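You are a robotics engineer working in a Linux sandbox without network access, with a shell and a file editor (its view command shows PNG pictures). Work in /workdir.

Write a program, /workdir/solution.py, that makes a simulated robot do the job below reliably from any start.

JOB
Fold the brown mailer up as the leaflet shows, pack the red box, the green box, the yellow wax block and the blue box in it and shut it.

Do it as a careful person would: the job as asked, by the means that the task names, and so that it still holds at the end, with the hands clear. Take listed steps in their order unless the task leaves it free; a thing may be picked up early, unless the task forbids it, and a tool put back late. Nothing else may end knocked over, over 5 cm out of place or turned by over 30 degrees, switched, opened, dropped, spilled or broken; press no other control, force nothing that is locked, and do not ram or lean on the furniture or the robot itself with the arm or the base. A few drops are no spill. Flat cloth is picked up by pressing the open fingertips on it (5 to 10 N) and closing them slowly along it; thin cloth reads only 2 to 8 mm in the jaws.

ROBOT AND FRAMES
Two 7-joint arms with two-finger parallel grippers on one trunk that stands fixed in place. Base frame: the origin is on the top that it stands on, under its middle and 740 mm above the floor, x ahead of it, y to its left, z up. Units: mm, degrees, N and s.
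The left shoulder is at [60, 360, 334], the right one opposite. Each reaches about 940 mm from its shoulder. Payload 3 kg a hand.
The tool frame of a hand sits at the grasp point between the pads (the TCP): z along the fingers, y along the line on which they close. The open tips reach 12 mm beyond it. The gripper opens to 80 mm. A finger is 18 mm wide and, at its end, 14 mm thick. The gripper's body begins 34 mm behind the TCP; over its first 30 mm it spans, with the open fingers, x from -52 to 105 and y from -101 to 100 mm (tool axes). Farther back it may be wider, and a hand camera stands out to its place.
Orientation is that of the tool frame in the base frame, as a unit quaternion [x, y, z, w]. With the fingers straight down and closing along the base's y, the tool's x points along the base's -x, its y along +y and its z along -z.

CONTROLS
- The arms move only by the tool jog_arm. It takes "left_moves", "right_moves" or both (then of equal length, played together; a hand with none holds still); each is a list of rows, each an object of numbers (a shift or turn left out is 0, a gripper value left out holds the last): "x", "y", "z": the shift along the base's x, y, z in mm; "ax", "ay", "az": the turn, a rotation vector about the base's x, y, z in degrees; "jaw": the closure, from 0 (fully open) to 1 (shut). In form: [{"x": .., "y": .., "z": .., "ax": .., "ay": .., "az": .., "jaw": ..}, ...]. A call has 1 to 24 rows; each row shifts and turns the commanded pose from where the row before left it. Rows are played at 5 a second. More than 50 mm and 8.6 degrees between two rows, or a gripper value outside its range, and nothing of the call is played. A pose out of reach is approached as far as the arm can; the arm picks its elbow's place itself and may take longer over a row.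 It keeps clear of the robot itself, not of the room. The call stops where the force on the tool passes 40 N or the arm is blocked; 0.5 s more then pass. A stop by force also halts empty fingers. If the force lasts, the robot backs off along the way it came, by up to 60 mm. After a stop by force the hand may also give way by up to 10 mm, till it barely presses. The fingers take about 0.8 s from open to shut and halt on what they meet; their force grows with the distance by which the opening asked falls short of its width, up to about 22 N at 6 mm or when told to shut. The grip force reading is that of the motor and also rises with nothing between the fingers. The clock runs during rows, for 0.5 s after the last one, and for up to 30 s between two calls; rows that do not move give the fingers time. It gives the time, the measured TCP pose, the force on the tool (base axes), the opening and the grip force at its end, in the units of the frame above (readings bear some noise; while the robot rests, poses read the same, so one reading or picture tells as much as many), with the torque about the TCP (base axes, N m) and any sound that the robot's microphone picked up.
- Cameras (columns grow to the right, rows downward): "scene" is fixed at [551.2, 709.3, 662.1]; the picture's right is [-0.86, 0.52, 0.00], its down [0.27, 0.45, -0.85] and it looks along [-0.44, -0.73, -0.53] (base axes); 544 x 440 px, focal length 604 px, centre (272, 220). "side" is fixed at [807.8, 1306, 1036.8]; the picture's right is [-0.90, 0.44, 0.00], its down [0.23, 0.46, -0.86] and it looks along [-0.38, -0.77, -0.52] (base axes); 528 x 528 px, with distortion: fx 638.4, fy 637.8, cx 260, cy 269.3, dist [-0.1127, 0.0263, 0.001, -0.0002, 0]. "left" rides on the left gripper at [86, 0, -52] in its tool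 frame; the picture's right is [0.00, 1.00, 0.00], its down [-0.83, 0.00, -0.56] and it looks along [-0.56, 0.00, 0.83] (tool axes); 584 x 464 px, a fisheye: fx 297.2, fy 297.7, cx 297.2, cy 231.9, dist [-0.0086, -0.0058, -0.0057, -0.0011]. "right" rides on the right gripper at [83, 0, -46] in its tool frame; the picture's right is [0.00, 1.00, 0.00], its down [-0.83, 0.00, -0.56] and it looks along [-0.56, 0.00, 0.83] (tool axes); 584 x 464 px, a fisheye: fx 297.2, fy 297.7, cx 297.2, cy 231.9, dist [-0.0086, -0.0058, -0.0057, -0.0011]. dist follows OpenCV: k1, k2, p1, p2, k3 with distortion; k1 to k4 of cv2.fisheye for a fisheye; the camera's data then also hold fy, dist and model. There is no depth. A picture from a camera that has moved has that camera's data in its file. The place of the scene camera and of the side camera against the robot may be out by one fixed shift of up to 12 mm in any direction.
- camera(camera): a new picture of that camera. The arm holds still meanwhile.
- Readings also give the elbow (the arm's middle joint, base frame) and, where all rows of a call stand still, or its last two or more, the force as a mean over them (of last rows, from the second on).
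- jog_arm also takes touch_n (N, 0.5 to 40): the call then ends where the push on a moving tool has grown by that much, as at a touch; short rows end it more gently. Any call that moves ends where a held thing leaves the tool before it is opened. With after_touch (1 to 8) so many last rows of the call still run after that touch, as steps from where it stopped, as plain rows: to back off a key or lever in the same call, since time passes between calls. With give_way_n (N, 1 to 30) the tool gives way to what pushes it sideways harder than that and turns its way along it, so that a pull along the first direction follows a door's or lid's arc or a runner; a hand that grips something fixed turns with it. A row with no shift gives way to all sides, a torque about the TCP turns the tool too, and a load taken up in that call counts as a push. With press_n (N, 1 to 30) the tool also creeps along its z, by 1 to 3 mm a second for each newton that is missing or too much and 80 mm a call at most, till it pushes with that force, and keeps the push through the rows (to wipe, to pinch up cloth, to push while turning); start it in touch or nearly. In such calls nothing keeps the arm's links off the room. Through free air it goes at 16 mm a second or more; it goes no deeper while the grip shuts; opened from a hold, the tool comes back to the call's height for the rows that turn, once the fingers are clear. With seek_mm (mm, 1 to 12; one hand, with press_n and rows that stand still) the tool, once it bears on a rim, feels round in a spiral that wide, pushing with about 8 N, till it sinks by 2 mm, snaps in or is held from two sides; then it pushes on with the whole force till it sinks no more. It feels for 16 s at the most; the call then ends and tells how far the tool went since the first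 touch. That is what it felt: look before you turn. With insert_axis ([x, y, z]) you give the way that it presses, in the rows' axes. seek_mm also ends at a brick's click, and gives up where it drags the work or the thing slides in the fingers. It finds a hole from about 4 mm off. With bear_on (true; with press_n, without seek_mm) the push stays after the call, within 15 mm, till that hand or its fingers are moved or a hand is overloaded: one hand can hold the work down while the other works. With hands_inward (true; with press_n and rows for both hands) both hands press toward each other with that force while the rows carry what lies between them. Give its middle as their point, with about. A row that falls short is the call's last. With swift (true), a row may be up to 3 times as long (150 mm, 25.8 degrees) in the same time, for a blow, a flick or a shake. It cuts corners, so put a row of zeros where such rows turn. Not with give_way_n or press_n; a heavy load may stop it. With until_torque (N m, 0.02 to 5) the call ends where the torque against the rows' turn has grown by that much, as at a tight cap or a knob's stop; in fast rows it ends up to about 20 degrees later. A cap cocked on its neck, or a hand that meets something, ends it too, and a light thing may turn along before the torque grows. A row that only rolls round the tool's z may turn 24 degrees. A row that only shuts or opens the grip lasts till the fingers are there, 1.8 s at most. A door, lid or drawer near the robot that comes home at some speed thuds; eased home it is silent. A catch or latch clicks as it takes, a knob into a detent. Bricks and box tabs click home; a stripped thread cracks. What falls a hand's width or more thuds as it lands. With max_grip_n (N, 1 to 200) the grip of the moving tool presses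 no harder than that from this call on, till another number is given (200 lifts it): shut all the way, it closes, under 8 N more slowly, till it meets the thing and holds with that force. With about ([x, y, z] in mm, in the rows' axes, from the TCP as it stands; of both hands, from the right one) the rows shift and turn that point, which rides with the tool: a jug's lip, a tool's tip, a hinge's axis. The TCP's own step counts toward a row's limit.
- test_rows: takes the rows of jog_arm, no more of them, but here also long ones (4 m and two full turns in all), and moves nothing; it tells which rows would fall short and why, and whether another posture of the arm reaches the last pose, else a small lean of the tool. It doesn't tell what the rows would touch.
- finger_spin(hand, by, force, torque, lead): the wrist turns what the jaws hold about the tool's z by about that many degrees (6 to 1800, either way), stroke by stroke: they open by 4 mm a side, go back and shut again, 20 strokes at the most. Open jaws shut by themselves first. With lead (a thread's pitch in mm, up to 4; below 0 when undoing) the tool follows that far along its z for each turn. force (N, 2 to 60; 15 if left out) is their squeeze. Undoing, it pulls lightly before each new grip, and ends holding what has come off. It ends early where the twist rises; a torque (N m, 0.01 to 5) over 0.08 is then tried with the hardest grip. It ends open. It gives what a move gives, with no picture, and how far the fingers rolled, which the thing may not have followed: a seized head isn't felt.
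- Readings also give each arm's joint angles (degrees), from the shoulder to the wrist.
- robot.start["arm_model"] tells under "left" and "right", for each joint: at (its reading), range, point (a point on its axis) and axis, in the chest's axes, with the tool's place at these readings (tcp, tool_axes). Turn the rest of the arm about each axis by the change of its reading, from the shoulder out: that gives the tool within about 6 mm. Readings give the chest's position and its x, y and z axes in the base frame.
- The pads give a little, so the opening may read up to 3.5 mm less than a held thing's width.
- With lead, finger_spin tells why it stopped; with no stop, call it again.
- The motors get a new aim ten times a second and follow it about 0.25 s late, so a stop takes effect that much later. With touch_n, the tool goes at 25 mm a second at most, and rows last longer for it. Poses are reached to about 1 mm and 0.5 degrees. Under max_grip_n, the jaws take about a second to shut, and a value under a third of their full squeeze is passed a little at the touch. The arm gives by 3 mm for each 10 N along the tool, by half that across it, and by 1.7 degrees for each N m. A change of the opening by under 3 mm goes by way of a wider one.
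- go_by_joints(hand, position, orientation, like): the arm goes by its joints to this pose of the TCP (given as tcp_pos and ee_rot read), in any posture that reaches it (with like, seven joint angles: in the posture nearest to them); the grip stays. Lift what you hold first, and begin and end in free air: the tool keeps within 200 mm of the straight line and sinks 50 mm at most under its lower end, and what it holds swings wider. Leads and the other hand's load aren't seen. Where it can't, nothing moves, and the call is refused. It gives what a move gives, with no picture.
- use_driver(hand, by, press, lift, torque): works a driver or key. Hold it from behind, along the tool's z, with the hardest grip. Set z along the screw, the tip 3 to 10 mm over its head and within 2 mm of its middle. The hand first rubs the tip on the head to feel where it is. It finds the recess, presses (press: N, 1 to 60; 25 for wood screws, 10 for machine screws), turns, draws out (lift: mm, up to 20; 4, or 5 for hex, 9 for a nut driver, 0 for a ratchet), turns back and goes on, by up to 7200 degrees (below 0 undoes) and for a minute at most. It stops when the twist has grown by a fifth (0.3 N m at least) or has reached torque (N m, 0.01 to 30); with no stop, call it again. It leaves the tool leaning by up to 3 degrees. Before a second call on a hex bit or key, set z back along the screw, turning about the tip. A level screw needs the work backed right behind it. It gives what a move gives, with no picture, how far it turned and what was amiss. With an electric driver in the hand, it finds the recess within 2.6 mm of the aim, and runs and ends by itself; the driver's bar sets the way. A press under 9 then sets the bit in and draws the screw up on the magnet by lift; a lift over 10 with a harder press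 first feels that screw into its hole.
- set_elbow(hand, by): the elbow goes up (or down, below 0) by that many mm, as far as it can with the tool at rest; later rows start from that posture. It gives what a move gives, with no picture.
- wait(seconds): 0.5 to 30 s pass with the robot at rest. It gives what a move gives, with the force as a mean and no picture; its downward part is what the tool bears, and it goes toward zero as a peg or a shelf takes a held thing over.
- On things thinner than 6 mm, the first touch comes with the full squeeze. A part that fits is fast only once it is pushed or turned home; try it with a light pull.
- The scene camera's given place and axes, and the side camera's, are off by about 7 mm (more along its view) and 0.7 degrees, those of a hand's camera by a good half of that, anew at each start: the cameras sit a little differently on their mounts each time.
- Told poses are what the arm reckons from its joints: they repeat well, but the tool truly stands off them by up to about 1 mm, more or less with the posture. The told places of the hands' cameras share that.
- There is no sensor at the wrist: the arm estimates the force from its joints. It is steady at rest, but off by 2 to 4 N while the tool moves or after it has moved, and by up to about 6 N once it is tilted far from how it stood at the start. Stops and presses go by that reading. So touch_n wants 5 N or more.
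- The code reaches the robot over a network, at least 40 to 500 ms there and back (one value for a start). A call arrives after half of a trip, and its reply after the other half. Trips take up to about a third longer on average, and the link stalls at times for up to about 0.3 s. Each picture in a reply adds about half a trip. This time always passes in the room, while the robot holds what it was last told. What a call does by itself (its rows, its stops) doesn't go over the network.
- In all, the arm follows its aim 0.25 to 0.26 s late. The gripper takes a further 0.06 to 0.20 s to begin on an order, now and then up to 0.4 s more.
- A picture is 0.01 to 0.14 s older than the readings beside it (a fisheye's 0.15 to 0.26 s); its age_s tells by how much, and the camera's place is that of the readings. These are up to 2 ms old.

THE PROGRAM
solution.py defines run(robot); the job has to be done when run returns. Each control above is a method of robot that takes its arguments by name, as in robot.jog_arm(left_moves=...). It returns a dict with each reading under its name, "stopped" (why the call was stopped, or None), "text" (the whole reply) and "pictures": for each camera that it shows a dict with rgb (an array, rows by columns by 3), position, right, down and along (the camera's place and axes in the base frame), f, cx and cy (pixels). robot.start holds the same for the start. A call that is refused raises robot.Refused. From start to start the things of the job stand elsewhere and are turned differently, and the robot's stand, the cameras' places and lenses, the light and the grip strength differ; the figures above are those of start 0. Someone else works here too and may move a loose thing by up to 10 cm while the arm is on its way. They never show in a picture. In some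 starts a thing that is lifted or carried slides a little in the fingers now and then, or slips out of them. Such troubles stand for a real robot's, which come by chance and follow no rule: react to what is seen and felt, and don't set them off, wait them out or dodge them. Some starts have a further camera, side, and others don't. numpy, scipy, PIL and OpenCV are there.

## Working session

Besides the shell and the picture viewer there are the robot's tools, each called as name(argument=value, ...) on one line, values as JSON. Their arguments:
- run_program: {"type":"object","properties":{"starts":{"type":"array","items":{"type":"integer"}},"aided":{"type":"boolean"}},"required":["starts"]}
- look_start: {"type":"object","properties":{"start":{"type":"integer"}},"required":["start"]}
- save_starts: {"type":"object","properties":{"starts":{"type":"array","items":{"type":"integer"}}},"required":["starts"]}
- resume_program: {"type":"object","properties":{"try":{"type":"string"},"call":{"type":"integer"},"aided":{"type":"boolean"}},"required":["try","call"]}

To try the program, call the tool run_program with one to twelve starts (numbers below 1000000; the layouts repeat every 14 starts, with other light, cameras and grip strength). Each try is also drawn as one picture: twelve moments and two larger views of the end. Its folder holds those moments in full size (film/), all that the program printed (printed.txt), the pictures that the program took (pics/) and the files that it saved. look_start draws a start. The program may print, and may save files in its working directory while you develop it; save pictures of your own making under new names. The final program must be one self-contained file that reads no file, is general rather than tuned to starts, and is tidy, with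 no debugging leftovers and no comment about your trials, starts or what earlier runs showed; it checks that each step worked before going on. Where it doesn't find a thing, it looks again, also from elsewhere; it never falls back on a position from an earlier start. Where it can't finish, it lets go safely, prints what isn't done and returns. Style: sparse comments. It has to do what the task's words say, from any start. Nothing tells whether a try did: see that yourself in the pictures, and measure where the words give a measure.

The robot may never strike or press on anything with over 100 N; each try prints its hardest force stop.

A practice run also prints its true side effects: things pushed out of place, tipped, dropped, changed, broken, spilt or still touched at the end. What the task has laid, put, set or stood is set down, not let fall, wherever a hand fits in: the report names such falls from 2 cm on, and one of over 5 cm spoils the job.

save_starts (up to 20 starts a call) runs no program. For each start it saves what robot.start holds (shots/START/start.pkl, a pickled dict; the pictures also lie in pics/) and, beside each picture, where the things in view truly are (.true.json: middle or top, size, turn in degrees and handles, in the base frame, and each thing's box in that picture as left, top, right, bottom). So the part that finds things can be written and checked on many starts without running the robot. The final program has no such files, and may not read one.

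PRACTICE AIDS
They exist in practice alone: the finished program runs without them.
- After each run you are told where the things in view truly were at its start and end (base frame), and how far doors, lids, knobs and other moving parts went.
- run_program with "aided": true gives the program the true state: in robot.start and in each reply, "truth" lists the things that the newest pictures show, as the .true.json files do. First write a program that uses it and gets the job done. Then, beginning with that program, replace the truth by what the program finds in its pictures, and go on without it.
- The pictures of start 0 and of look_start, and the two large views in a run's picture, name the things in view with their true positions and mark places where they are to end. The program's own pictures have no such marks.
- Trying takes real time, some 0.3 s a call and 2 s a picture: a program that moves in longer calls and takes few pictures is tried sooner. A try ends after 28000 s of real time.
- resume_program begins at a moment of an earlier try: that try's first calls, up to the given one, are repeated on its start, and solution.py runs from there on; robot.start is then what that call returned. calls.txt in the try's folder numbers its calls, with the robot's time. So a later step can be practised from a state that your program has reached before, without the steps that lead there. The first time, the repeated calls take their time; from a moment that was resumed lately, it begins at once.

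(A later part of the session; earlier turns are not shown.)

```bash
cd /workdir && sed -n 1,330p job.py
```

```text
from strokes import *


# ---------------------------------------------------------------- the job

class Job:
    def __init__(self, robot):
        self.arms, self.box, self.packing_place, self.goods = Arms(robot), None, None, {}
        self.mounts, self.grips, self.doubts = [np.zeros(6), np.zeros(6)], {}, []

    # ---- looking

    def views(self, *arms):
        self.arms.wait(0.5)
        parts = self.arms.balls(NEAR), self.arms.balls(FAR), (TRUNK_BALLS[:, :3], TRUNK_BALLS[:, 3])
        balls = [np.concatenate(part) for part in zip(*parts)]
        return [View(self.arms.picture(arm), self.mounts[arm], balls) for arm in arms or (NEAR, FAR)]

    def look(self, bends=()):
        """Checks the mailer's place and bends, of which the given ones are new."""
        self.box, views, doubts = self.box.bent(dict(bends)), self.views(), [name for name in bends if name in self.doubts]
        box = recognise(self.box, views, doubts) or recognise(self.box, views, doubts, 126, 45)
        if box is None:
            raise Failed("the mailer isn't seen where it should be")
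        self.box = box

    def overview(self, x):
        for arm in (NEAR, FAR):
            self.go(arm, [(vec(x, 190 if arm == FAR else -190, 400), hand(0), 80)])
        return self.views()

    def survey(self):
        """Finds the mailer and what bounds the work, and sets the hand cameras true on the flat blank."""
        self.arms.together([[(vec(*p[:2], 410), R, g), (vec(420, y, 410), R, g)]
                            for (p, R, g), y in zip(self.arms.aim, (-220, 220))], speed=200)
        for x in (340, 280):
            views = self.overview(x)
            found = [box for y in (-160, 160) if (box := recognise(Mailer(130, y, 90), views, (), 133, 180, least=0.45))]
            if found:
                break
        else:
            raise Failed("the mailer isn't found")
        self.box = max(found, key=lambda box: score(box, views, 2))
        if self.box.place[1] > 0:
            self.arms.mirror()
            self.box, views = self.box.put((0, 0, 180) + self.box.place * (1, -1, -1)), self.views()
        facing_leaflet = survey_leaflet(views)
        for arm, headings in ((NEAR, (0, 60, 180)), (FAR, (0, 90, 180))):
            self.stand_by(1 - arm)
            for a in headings:
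                self.go(arm, *([(vec(*p) + 50 * heading(a), hand(a), 80)]
                               for p in ((170, -130, 220), (200, -90, 240), (230, -60, 260), (260, -60, 320))))
                views += self.views(arm)
        self.box = refine(self.box, views, (), (5, 4, 3, 3, 2, 2, 1.5, 1, 1), self.mounts)
        if support(self.box, views)[1] < 0.68:
            self.mounts = [np.zeros(6), np.zeros(6)]
            raise Failed("the pictures of the mailer don't agree")
        self.box.place[2] = wrap(self.box.place[2])
        if not facing_leaflet:
            survey_edge(views[2:])
        self.note_goods(views[:2])
        survey_board(views[FAR], self.goods)

    def note_goods(self, views, names=GOODS):
        for name in names:
            self.goods[name] = max((find_good(view, name) for view in views), key=lambda option: option[0])[1]

    def find_mailer(self):
        """Looks for the mailer afresh, from above and from both sides."""
        for x in (340, 280, 400):
            views = self.overview(x)
            for arm in (NEAR, FAR):
                self.stand_by(arm)
            box = recognise(self.box, views + self.views(), self.doubts, 126, 45)
            if box:
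                self.box = box
                return
        raise Failed("the mailer isn't found")

    # ---- moving about

    def go(self, arm, *paths, sweeping=False):
        self.arms.things = cKDTree(self.box.cloud()) if self.box else None
        return self.arms.approach(arm, *paths, sweeping=sweeping)

    def approach(self, arm, *paths, sweeping=False):
        """Brings the hand to the start of one of the mailer's paths, and looks again unless that is held."""
        path = paths[self.go(arm, *map(self.box.path, paths), sweeping=sweeping)]
        if not (self.grips or self.arms.pressing):
            self.confirm()
        return self.box.path(path)

    def confirm(self):
        was = self.box.place
        self.look()
        if np.linalg.norm((self.box.place - was) * (1, 1, 2)) > 15:
            raise Failed("the mailer has moved")

    def stand_by(self, arm):
        pose = (vec(370, 300, 290), hand(60, 15, 60), 60) if arm == FAR else (vec(370, -520, 300), hand(-65, 15, -65), 60)
        if np.linalg.norm(self.arms.aim[arm][0] - pose[0]) > 5:
            self.go(arm, [pose])

    def descend(self, arm, pose, slow):
        self.arms.move(arm, [raised(pose, slow + 6), raised(pose, slow)], speed=150)
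        self.arms.move(arm, [pose], speed=7, jolts=2)

    def hold(self, path, force):
        self.stand_by(NEAR)
        self.descend(FAR, self.approach(FAR, path)[1], 5)
        self.arms.press(FAR, force)

    def lift(self, arm, by=120):
        self.arms.move(arm, [raised(self.arms.aim[arm], by)], speed=150, undo=False)
        if self.arms.pressing.pop(arm, None):
            self.arms.aim[arm] = (*self.arms.pose(arm), self.arms.aim[arm][2])

    def release(self, arm, by):
        self.arms.shift(arm, 0 * UP, max(60, self.arms.aim[arm][2]), max_grip_n=200)
        self.grips.pop(arm, None)
        self.lift(arm, by)

    def withdraw(self):
        """Opens both hands and takes them up, the higher one first."""
        for arm in sorted((NEAR, FAR), key=lambda arm: -self.arms.aim[arm][0][2]):
            try:
                self.release(arm, np.clip(340 - self.arms.aim[arm][0][2], 0, 110))
            except Failed as why:
                print(f"While withdrawing, {why}.")

    # ---- moving the mailer

    def drag(self, goal):
        """One stroke that slides the flat mailer under the fingertips, which slip as they go."""
        shift, yaw = (goal - self.box.place) * (1, 1, 0), self.box.place[2]
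        shift = unit(shift) * min(130, np.linalg.norm(shift) * 1.3) @ turn(2, yaw)
        chord = self.box.chord()
        if 3 < chord < 50:
            spots = [(u, 40, hand(-90, 10, 90)) for u in (0, -12, -24, 12)]
        else:
            along = (-45, -95) if chord > 3 else (115, 60) if sin(yaw) < 0 else (0, -35, -95)
            spots = [(0, v, hand(a - yaw, 10, 40 - yaw)) for v in along for a in (40, 220)]
            spots = [(-8, -45, hand(-90, 7, -90))] if chord > 3 and sin(yaw) < 0 else spots
        self.stand_by(NEAR)
        strokes = [moved(pressing(*spot), -UP) for spot in spots]
        path = self.approach(FAR, *(stroke + moved(stroke[::-1], shift) for stroke in strokes), sweeping=True)
        self.descend(FAR, path[1], 6)
        self.arms.move(FAR, path[2:3], speed=16, jolts=8, undo=False)
        self.lift(FAR, 100)
        self.box = self.box.put(self.box.place + 0.7 * turn(2, yaw) @ shift)
        self.look()

    def pinch(self, arm, grips, places):
        """Pinches the front wall or the tuck flap, which sets it upright; returns the places that it can be led to."""
        panel = grips[0][0]

        def taking(grip):
            p, R, _ = pinching(*grip)
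            edge = self.box.local(self.box.point(panel, p[0], -112 if panel == "front" else 300))
            return self.box.path([(edge + 60 * UP, R, 60), (edge, R, 60), (p, R, 30), (p, R, 0), (p, R, 0)])

        options = [(grip, places[:int(len(places) * share) + 1]) for share in (1, 0.6, 0.3) for grip in grips]
        paths = [taking(grip) + leading(grip, part) for grip, part in options]
        grip, part = options[self.go(arm, *(path + [raised(path[-1], 90 if panel == "front" else 50)] for path in paths), sweeping=True)]
        self.confirm()
        self.arms.move(arm, taking(grip))
        if not 0.3 < self.arms.gap(arm) < 8:
            raise Failed("the mailer wasn't gripped")
        self.grips[arm], self.box = grip, self.box.bent(PINCHED[panel])
        return part

    def unpinch(self, arm):
        """Lets go of the front wall, which is rocked off a pad that it clings to."""
        p, R, _ = self.arms.aim[arm]
        for _ in range(3):
            self.arms.move(arm, [(p, R, 60)])
            self.look()
            if abs(self.box.local(p)[1] + HALF_V + CARD) < 20:
                break
            self.arms.move(arm, [(p, R @ turn(0, a), 26) for a in (0, 25, -25, 0)])
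        self.release(arm, 90)

    def steer(self, goal, handle, holder=None, grip=None):
        """Leads the mailer toward the goal by the handle, and lets go unless that is the holder's wanted grip."""
        free = {panel: self.box.angles[panel] for panel in PINCHED[handle]}
        lag = 6 * np.sign(goal[2] - self.box.place[2]) * (handle == "tuck")
        places = self.box.bent(PINCHED[handle]).way(goal + (0, 0, lag), pinching(handle, 0, 0)[0])
        if not self.grips:
            short = grip and abs(goal[2] - self.box.place[2]) < 45
            arm, grips = (holder, [grip]) if short else (FAR, [(handle, u, a) for u in (-40, 40) for a in (0, 180)])
            self.stand_by(1 - arm)
            places = self.pinch(arm, grips, places)
        (arm, held), = self.grips.items()
        self.stand_by(1 - arm)
        self.arms.move(arm, leading(held, places), speed=70, spin=35 if handle == "front" else 20, jolts=2)
        self.box = self.box.put(places[-1])
        if (arm, held) == (holder, grip):
            self.look()
        elif handle == "front":
            self.unpinch(arm)
        else:
            self.release(arm, 50)
            self.look(free)

    def bring(self, wish, station, holder=None, grip=None, near=20):
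        """Slides the mailer to a good place near the wish; the holder, if any, is left with that grip on it."""
        upright = self.box.angles["front"] > 50
        if not upright and self.box.angles["back"] > 58 and abs(wish[2] - self.box.place[2]) > 25:
            self.swing_round(station.best(vec(*wish), 12)[0])
        wish = vec(*wish[:2], wish[2] if upright else self.box.place[2])
        if np.abs(wish - self.box.place).max() < near and station.room(self.box.place) > 10:
            goal, room = self.box.place, 10
        else:
            goal, room = station.best(wish, 30 if upright else 0)
        for _ in range(9):
            there = np.abs(goal - self.box.place).max() < near and station.room(self.box.place) > min(6, room / 2, room - 2)
            if there and self.grips == ({holder: grip} if grip else {}):
                return
            if upright:
                self.steer(goal, "front", holder, grip)
            else:
                self.drag(goal)
        raise Failed("the mailer doesn't slide into place")

    def swing_round(self, goal):
        """Turns the mailer by its tuck flap, which is too springy to place it exactly."""
        for slack in (4, 4, 4, 6, 8, 12):
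            if abs(goal[2] - self.box.place[2]) > slack:
                self.steer(goal, "tuck")

    def present(self, side, wish, paths, scenes=(), borne=()):
        """Has one arm hold the front wall while the other can follow the paths on that side; returns that one."""
        worker, grip = FAR if side > 0 else NEAR, ("front", -70 * side, 90 + 90 * side)
        holding = 1 - worker, from_above([pinching(*grip)], 70)
        station = Station(self.box, [[holding, (worker, path)] for path in paths] + list(scenes), [PINCHED["front"]], borne)
        self.bring(wish, station, 1 - worker, grip, 60)
        return worker

    # ---- folding

    def expect(self, panel, least, most=180):
        if not least <= self.box.angles[panel] <= most:
            name = panel if isinstance(panel, str) else panel[0]
            raise Failed(f"the {name} panel is bent by {self.box.angles[panel]:.0f} degrees")

    def crease(self, arm, path, seconds, flat=True):
        """Feels for the bench and a flap's edge, lifts the flap by that edge and lets it spring back."""
        above, beside, *path = self.box.path(path)
        out = unit((beside[0] - path[0][0]) * (1, 1, 0))
        self.arms.move(arm, [above])
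        self.descend(arm, beside, 2)
        if flat:
            self.arms.move(arm, [raised(beside, -5)], speed=5, jolts=2)
            path = moved(path, UP * (self.arms.pose(arm)[0][2] + 0.4 - path[0][0][2]))
            self.arms.move(arm, moved(path[:1], 8 * out))
        if self.arms.move(arm, moved(path[:1], 8 * out) + moved(path[:1], -8 * out), speed=7, jolts=2, touch_n=5):
            raise Failed("an edge of the mailer wasn't felt")
        path = moved(path, out * ((self.arms.pose(arm)[0] - path[0][0]) @ out))
        self.arms.move(arm, path[:2], speed=8, jolts=2)
        self.arms.move(arm, path[2:], speed=25, jolts=3)
        self.arms.wait(seconds)
        self.arms.move(arm, moved(path[-1:], 8 * out + 12 * UP) + moved(path[-1:], 40 * out + 15 * UP))

    def front_wall(self):
        overhangs = Bench.edge < 340
        hold = pressing(80, 10, hand(-90, 12, 90))
        lift = [] if overhangs else edge_lift(flap_path(FRONT - (16, 0, 0), -90, 62.5, FRONT_LIFT, 70), -90)
        rows = (FRONT_SCOOP if overhangs else FRONT_CATCH) + FRONT_PUSH
        push = from_above(flap_path(FRONT - (56, 0, 0), -90, 62.5, rows, 70), 70 if overhangs else 15)
        push += push[-2:-7:-1] + moved(push[-6:-5], vec(0, -25, 70))
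        station = Station(self.box, [[(FAR, hold), (NEAR, lift + push)]], [{}, {"front": 90}, {"front": 145}],
                          overhanging=[(u, -108, 0) for u in (-100, -10) if overhangs])
        self.bring((Bench.edge - 62, -165, 90) if overhangs else (240, -165, 90), station, near=12)
        self.hold(hold, 20)
        self.approach(NEAR, lift + push)
        for _ in range(3 if lift else 0):
            if self.box.angles["front"] < 15:
                self.crease(NEAR, lift, 2)
                self.look({"front": 22})
        self.expect("front", 15 if lift else -5)
        path = self.box.path(push)
        self.arms.move(NEAR, path[:2])
        self.arms.move(NEAR, path[2:-6], speed=35, jolts=3)
        self.arms.wait(15)
        self.arms.move(NEAR, path[-6:], speed=80)
        self.lift(FAR)
        self.look({"front": 87, ("front ear", 1): -10, ("front ear", -1): -10})
        self.expect("front", 78)

    def start_lid(self):
        """Lifts a lid that lies on the bench, so that it keeps a slope."""
        hold = pressing(-6, 37, hand(-90, 4, 90))
        lift = edge_lift(flap_path(BACK, 90, 243.5, LID_LIFT, 48), 90)
        self.bring((85, -155, -90), Station(self.box, [[(FAR, hold), (NEAR, lift)]], [{}, {"back": 20}, {"back": 50}]), near=12)
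        self.hold(hold, 18)
        self.approach(NEAR, lift)
        self.crease(NEAR, lift, 10)
        self.lift(FAR)
        self.look({"back": 18, "lid": 7})
        if self.box.chord() < 12:
            raise Failed("the lid didn't come up")

    def raise_lid(self):
        """Bends a sloping lid further, so that the mailer can go nearer to the leaflet."""
        hold = pressing(-8, -8, hand(-90, 2, -90))
        up, leave = lid_catch(self.box.chord()) + pokes([(88, 213, 60)]), pokes([(72, 215, 52), (66, 275, 40)])
        self.bring((125, -150, -90), Station(self.box, [[(FAR, hold), (NEAR, up + leave)]], [{}, {"back": 45}, {"back": 70}]), near=12)
        self.hold(hold, 18)
        self.arms.move(NEAR, self.approach(NEAR, up + leave, sweeping=True)[:len(up)], speed=60, jolts=3)
        self.arms.wait(10)
        self.arms.move(NEAR, self.box.path(leave))
        self.lift(FAR)
        self.look({"back": 33, "lid": 8})
        if self.box.chord() < 30:
            raise Failed("the lid didn't stay up")

    def back_wall(self):
        overhangs = Bench.edge < 340
        for least, stage in () if overhangs else ((12, self.start_lid), (30, self.raise_lid)):
            if self.box.chord() < least:
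                stage()
        hold = pressing(-15, -40, hand(-90, 12, -90)) if overhangs else pressing(-8, -50, hand(-90, 7, -90))
        up, push, leave = back_paths(self.box, overhangs)
        station = Station(self.box, [[(FAR, hold), (NEAR, up + push + leave)]], [{}, {"back": 45}, {"back": 135, "lid": -30}],
                          overhanging=[(u, 270, 0) for u in (-60, 10) if overhangs])
        self.bring((225, -130, 222) if overhangs else (190, -155, -90), station, near=12)
        self.hold(hold, 18)
        self.arms.move(NEAR, self.approach(NEAR, up + push + leave, sweeping=True)[:len(up)], speed=70, jolts=3)
        self.arms.wait(5)
        self.arms.move(NEAR, self.box.path(push), speed=45, jolts=3)
```

```bash
cd /workdir && sed -n 331,601p job.py
```

```text
        self.arms.wait(15)
        self.arms.move(NEAR, self.box.path(leave))
        self.lift(FAR)
        was, bends = self.box.place, {"back": 75, "lid": -4, "tuck": -8}
        self.box = self.box.bent(bends)
        self.go(FAR, *(self.box.path([raised(pinching("front", u, a), 90)]) for u, a in ((40, 0), (-40, 180), (-40, 0), (40, 180))))
        self.look(bends)
        self.expect("back", 72 if np.abs(self.box.place - was).max() > 5 else 67)

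    def ears(self, side):
        paths = {(end + " ear", side): ear_path(end, side, wall) for end, wall in (("front", HELD), ("back", self.box.angles["back"]))}
        arm = self.present(side, (280, -180, 94) if side > 0 else (250, -60, 108), paths.values())
        for ear, path in paths.items():
            if self.box.angles[ear] < 70:
                path = self.approach(arm, path)
                self.arms.move(arm, path[:-4], speed=60, jolts=2)
                self.arms.wait(5)
                self.arms.move(arm, path[-4:])
                self.look({ear: 83})
                self.expect(ear, 70)

    def side_wall(self, side):
        path = side_lift(side)
        arm = self.present(side, (280, -180, 94) if side > 0 else (260, -105, 112), [path])
        self.approach(arm, path)
        heel = vec(-side * (HALF_U if self.box.angles["outer", -side] > 10 else 236), 0, 0)
        (p, R, g), tilt = pinching(*self.grips[1 - arm]), turn(1, -side * np.degrees(12 / (236 + abs(heel[0]))))
        level = self.arms.aim[1 - arm]
        self.arms.move(1 - arm, self.box.path([(heel + tilt @ (p - heel), tilt @ R, g)]))
        try:
            self.crease(arm, path, 6, flat=False)
        finally:
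            self.arms.move(1 - arm, [level], speed=15)
        self.look({("outer", side): 48, ("rim", side): 6})
        self.expect(("outer", side), 36)

    def first_roll(self):
        roll, hook = from_above(roll_path(-1, ROLL_UP + ROLL_IN), 55), hook_path(self.box)
        self.present(-1, (260, -105, 112), [roll], [[(FAR, hook[:4]), (NEAR, roll)]], [(-HALF_U, 0, 0)])
        self.roll_up(NEAR, -1)
        self.unpinch(FAR)
        hook = self.approach(FAR, hook)
        self.arms.move(FAR, hook[:4], speed=60)
        self.look({"back": 85})
        self.roll_in(NEAR, -1)
        self.arms.move(FAR, hook[4:])
        self.check_roll(-1)

    def second_roll(self):
        roll = from_above(roll_path(1, ROLL_UP + ROLL_IN), 55)
        self.bring((280, -90, 100), Station(self.box, [[(NEAR, backstop()), (FAR, roll)]], borne=[(HALF_U, 0, 0)]), near=60)
        self.stand_by(FAR)
        self.arms.move(NEAR, self.approach(NEAR, backstop()))
        self.roll_up(FAR, 1)
        self.arms.shift(NEAR, -15 * heading(self.box.place[2]))
        self.look()
        self.roll_in(FAR, 1)
        self.lift(NEAR)
        self.check_roll(1)

    def roll_up(self, arm, side):
        path = self.approach(arm, from_above(roll_path(side, ROLL_UP + ROLL_IN), 55))
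        self.arms.move(arm, path[:len(ROLL_UP) + 1], speed=50, jolts=2)
        self.box = self.box.bent({(panel, side): bend for panel, bend in
                                  (("outer", 90), ("rim", 45), ("inner", 12), ("front ear", 90), ("back ear", 90))})

    def roll_in(self, arm, side):
        """Rolls the inner wall down, then pinches both walls and rocks them till the tabs click."""
        self.arms.heard = ""
        self.arms.move(arm, self.box.path(roll_path(side, ROLL_IN)), speed=25)
        self.arms.shift(arm, 0 * UP, 0)
        for lean in (1, -16, 1, -20, 1, -20):
            R = self.box.path(sided([(UP, turn(0, 12) @ hand(-90, lean, 0), 0)], side))[0][1]
            self.arms.move(arm, [(self.arms.aim[arm][0], R, 0)], spin=12)
            if "click" in self.arms.heard:
                break
        self.release(arm, 70)

    def check_roll(self, side):
        self.look({("outer", side): 90, ("rim", side): 80, ("inner", side): 100})
        if "click" not in self.arms.heard:
            raise Failed("the tabs didn't click")

    # ---- packing

    def turn_round(self):
        box = self.box.bent({"lid": -3, "tuck": 0, ("wing", 1): 0, ("wing", -1): 0})
        scenes = [[(NEAR, packing(-43) + packing(47))]]
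        scenes += [[(NEAR, stroke(box, 1)), (FAR, stroke(box, -1))] for stroke in (wing_twist, wing_squeeze)]
        scenes += [[(FAR, rear_stop())]]
        if self.packing_place is None or np.abs(self.box.place - self.packing_place).max() > 8:
            self.bring((238, -45, -86), Station(box, scenes, borne=[(0, 60, 0)]))
            self.packing_place = self.box.place
            self.stand_by(FAR)

    def hover(self, name):
        """Brings the open hand over the good and returns its path down, or None if that lies in the mailer."""
        grasps = [(camera, lean) for lean in (0, -10, 10, -20) for camera in (180, 0)]
        for vantage in ((170, 160), (170, 160), (220, 40), (200, -140), (120, 200), (260, 200), (260, 40), (170, 160)):
            block = self.goods[name]
            if block is None:
                self.go(NEAR, *([(vec(*vantage, 300), hand(a), 80)] for a in (0, -45, 45)))
            else:
                grasp = grasps[self.go(NEAR, *(picking(block, *grasp) for grasp in grasps))]
            self.note_goods(self.views(NEAR), [name])
            now = self.goods[name]
            if now and self.inside(now):
                return None
            if block and now:
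                now.yaw = block.yaw + wrap(now.yaw - block.yaw, 180)
                if np.linalg.norm(now.middle - block.middle) < 22 and abs(now.yaw - block.yaw) < 12:
                    return picking(now, *grasp)
        raise Failed(f"the {name} isn't found")

    def inside(self, block):
        u, v, z = self.box.local(block.middle)
        return abs(u) < 85 and abs(v) < 55 and z < 50

    def pack(self, name):
        self.turn_round()
        self.go(FAR, [(vec(70, 735, 190), hand(270), 80)])
        pick = self.hover(name)
        if pick is None:
            return
        (p, R, _), width, (first, last) = pick[1], self.goods[name].size[1], SLOTS[name]
        lift = [(p + depth * R[:, 2], R, 0) for depth in (29, -61)]
        self.arms.move(NEAR, pick + moved(pick[1:], lift[0][0] - p), speed=120)
        try:
            self.arms.move(NEAR, lift[:1], max_grip_n=15)
            self.arms.move(NEAR, lift[1:])
            self.check_held(name)
            path = self.approach(NEAR, packing(first))
            self.check_held(name)
            self.arms.move(NEAR, path, speed=70)
        except Failed:
            if abs(self.arms.gap(NEAR) - width) < 6:
                self.go(NEAR, lift[::-1])
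                self.descend(NEAR, lift[0], 5)
            raise
        self.arms.shift(NEAR, -14 * UP, speed=7, touch_n=6)
        self.arms.shift(NEAR, 2 * UP)
        self.arms.shift(NEAR, (last - first) * heading(self.box.place[2]), speed=25)
        self.arms.shift(NEAR, 0 * UP, width + 5, max_grip_n=200)
        self.lift(NEAR, 110)
        self.note_goods(self.views(NEAR), [name])
        if not (self.goods[name] and self.inside(self.goods[name])):
            raise Failed(f"the {name} isn't seen in the mailer")

    def check_held(self, name):
        if abs(self.arms.gap(NEAR) - self.goods[name].size[1]) > 6:
            self.goods[name] = None
            raise Failed(f"the {name} isn't in the hand")

    # ---- shutting

    def bend_wings(self):
        """Each hand twists its wing in turn, while the other one steadies the lid."""
        self.stand_by(FAR)
        self.turn_round()
        paths = [self.approach(arm, wing_twist(self.box, side)) for arm, side in ((NEAR, 1), (FAR, -1))]
        self.arms.together([path[:4] for path in paths], speed=60)
        for arm, path in enumerate(paths):
            self.arms.move(arm, path[4:-5])
            self.arms.wait(5)
            self.arms.move(arm, path[-5:-2])
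        self.arms.together([path[-2:] for path in paths], speed=80)
        self.check_wings(53, 45)

    def check_wings(self, likely, least):
        self.look({("wing", 1): likely, ("wing", -1): likely})
        for side in (1, -1):
            self.expect(("wing", side), least)

    def bend_tuck(self):
        self.stand_by(FAR)
        self.turn_round()
        if self.box.angles["tuck"] < 18:
            path = self.approach(NEAR, *(tuck_twist(self.box, camera) for camera in (0, 180)))
            self.arms.move(NEAR, path[:4], speed=60)
            self.arms.move(NEAR, path[4:8], speed=40, spin=25)
            self.arms.wait(3)
            self.arms.move(NEAR, path[8:], speed=80)
            self.look({"tuck": 27})
            self.expect("tuck", 18)
        path = self.approach(NEAR, *(tuck_push(self.box, camera) for camera in (0, 180)))
        self.arms.move(NEAR, path, speed=30)
        self.arms.wait(6)
        self.arms.move(NEAR, path[-2::-1], speed=60)
        self.look({"tuck": 60})
        self.expect("tuck", 50)

    def squeeze_wings(self):
        self.turn_round()
        paths = [self.approach(arm, wing_squeeze(self.box, side)) for arm, side in ((NEAR, 1), (FAR, -1))]
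        self.arms.together(paths, speed=25)
        self.arms.wait(5)
        self.arms.together([path[-2::-1] for path in paths], speed=60)
        self.check_wings(82, 72)

    def bend_lid(self):
        self.stand_by(FAR)
        path = self.approach(NEAR, *(lid_push(self.box, camera) for camera in (0, 180)), sweeping=True)
        self.arms.move(NEAR, path[:2], speed=40)
        self.arms.move(NEAR, path[2:3], speed=6, jolts=2)
        self.arms.move(NEAR, path[3:], speed=30, jolts=2)
        self.arms.wait(10)
        self.arms.move(NEAR, path[-2:-6:-1] + moved(path[-5:-4], vec(30, 0, 80)))
        self.look({"lid": 33, ("wing", 1): 84, ("wing", -1): 84})
        self.expect("lid", 22)

    def shut(self):
        self.stand_by(NEAR)
        self.arms.move(FAR, self.approach(FAR, rear_stop()), speed=50)
        path = self.approach(NEAR, *(closing_path(self.box, camera) for camera in (0, 180)), sweeping=True)
        for part in (path[:5], path[5:8], path[8:]):  # DEV
            self.arms.move(NEAR, part, speed=30, jolts=2)
            self.arms.wait(1.6)  # DEV
        self.arms.shift(NEAR, -14 * UP, speed=6, touch_n=15)
        self.arms.wait(10)
        self.lift(NEAR)
        self.arms.move(FAR, self.box.path(rear_stop()[1::-1]))
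        self.look({"lid": 90, "tuck": 89, ("wing", 1): 89, ("wing", -1): 89})
        self.expect("lid", 84)

    # ---- the whole

    def steps(self):
        """Each step's name, its action, and the panels that it bends."""
        lid, wings = ["back", "lid"], [("wing", 1), ("wing", -1)]
        walls = [("raising the front wall", self.front_wall, ["front"]), ("raising the back wall", self.back_wall, lid)]
        steps = walls if self.box is None or sin(self.box.place[2]) > 0 else walls[::-1]
        for s in (1, -1):
            steps += [("folding a pair of ears in", partial(self.ears, s), [("front ear", s), ("back ear", s)]),
                      ("raising a side wall", partial(self.side_wall, s), [("outer", s)])]
        steps += [("rolling a side wall in", roll, [("outer", s), ("rim", s), ("inner", s)])
                  for s, roll in ((-1, self.first_roll), (1, self.second_roll))]
        steps += [("turning the mailer for packing", self.turn_round, [])]
        steps += [(f"packing the {name}", partial(self.pack, name), []) for name in GOODS]
        return steps + [("bending the wings", self.bend_wings, wings), ("bending the tuck flap", self.bend_tuck, ["tuck"]),
                        ("folding the wings in", self.squeeze_wings, wings), ("bending the lid", self.bend_lid, ["lid"]),
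                        ("shutting the lid", self.shut, ["lid", "tuck"])]

    def achieve(self, name, action, doubts):
        self.doubts = doubts
        for tries_left in (3, 2, 1, 0):
            try:
                return action()
            except Failed as why:
                if not tries_left:
                    raise
                print(f"While {name}, {why}; trying again.")
                self.withdraw()
                if action != self.survey:
                    self.find_mailer()

    def work(self):
        steps = self.steps()
        try:
            self.achieve("surveying the bench", self.survey, [])
            steps = self.steps()
            while steps:
                self.achieve(*steps[0])
                del steps[0]
            print("The mailer is folded, packed and shut.")
        except (Failed, self.arms.robot.Refused) as why:
            print(f"Stopped: {why}. Not done: {', '.join(dict.fromkeys(step[0] for step in steps))}.")
        self.withdraw()


def run(robot):
    Job(robot).work()
```

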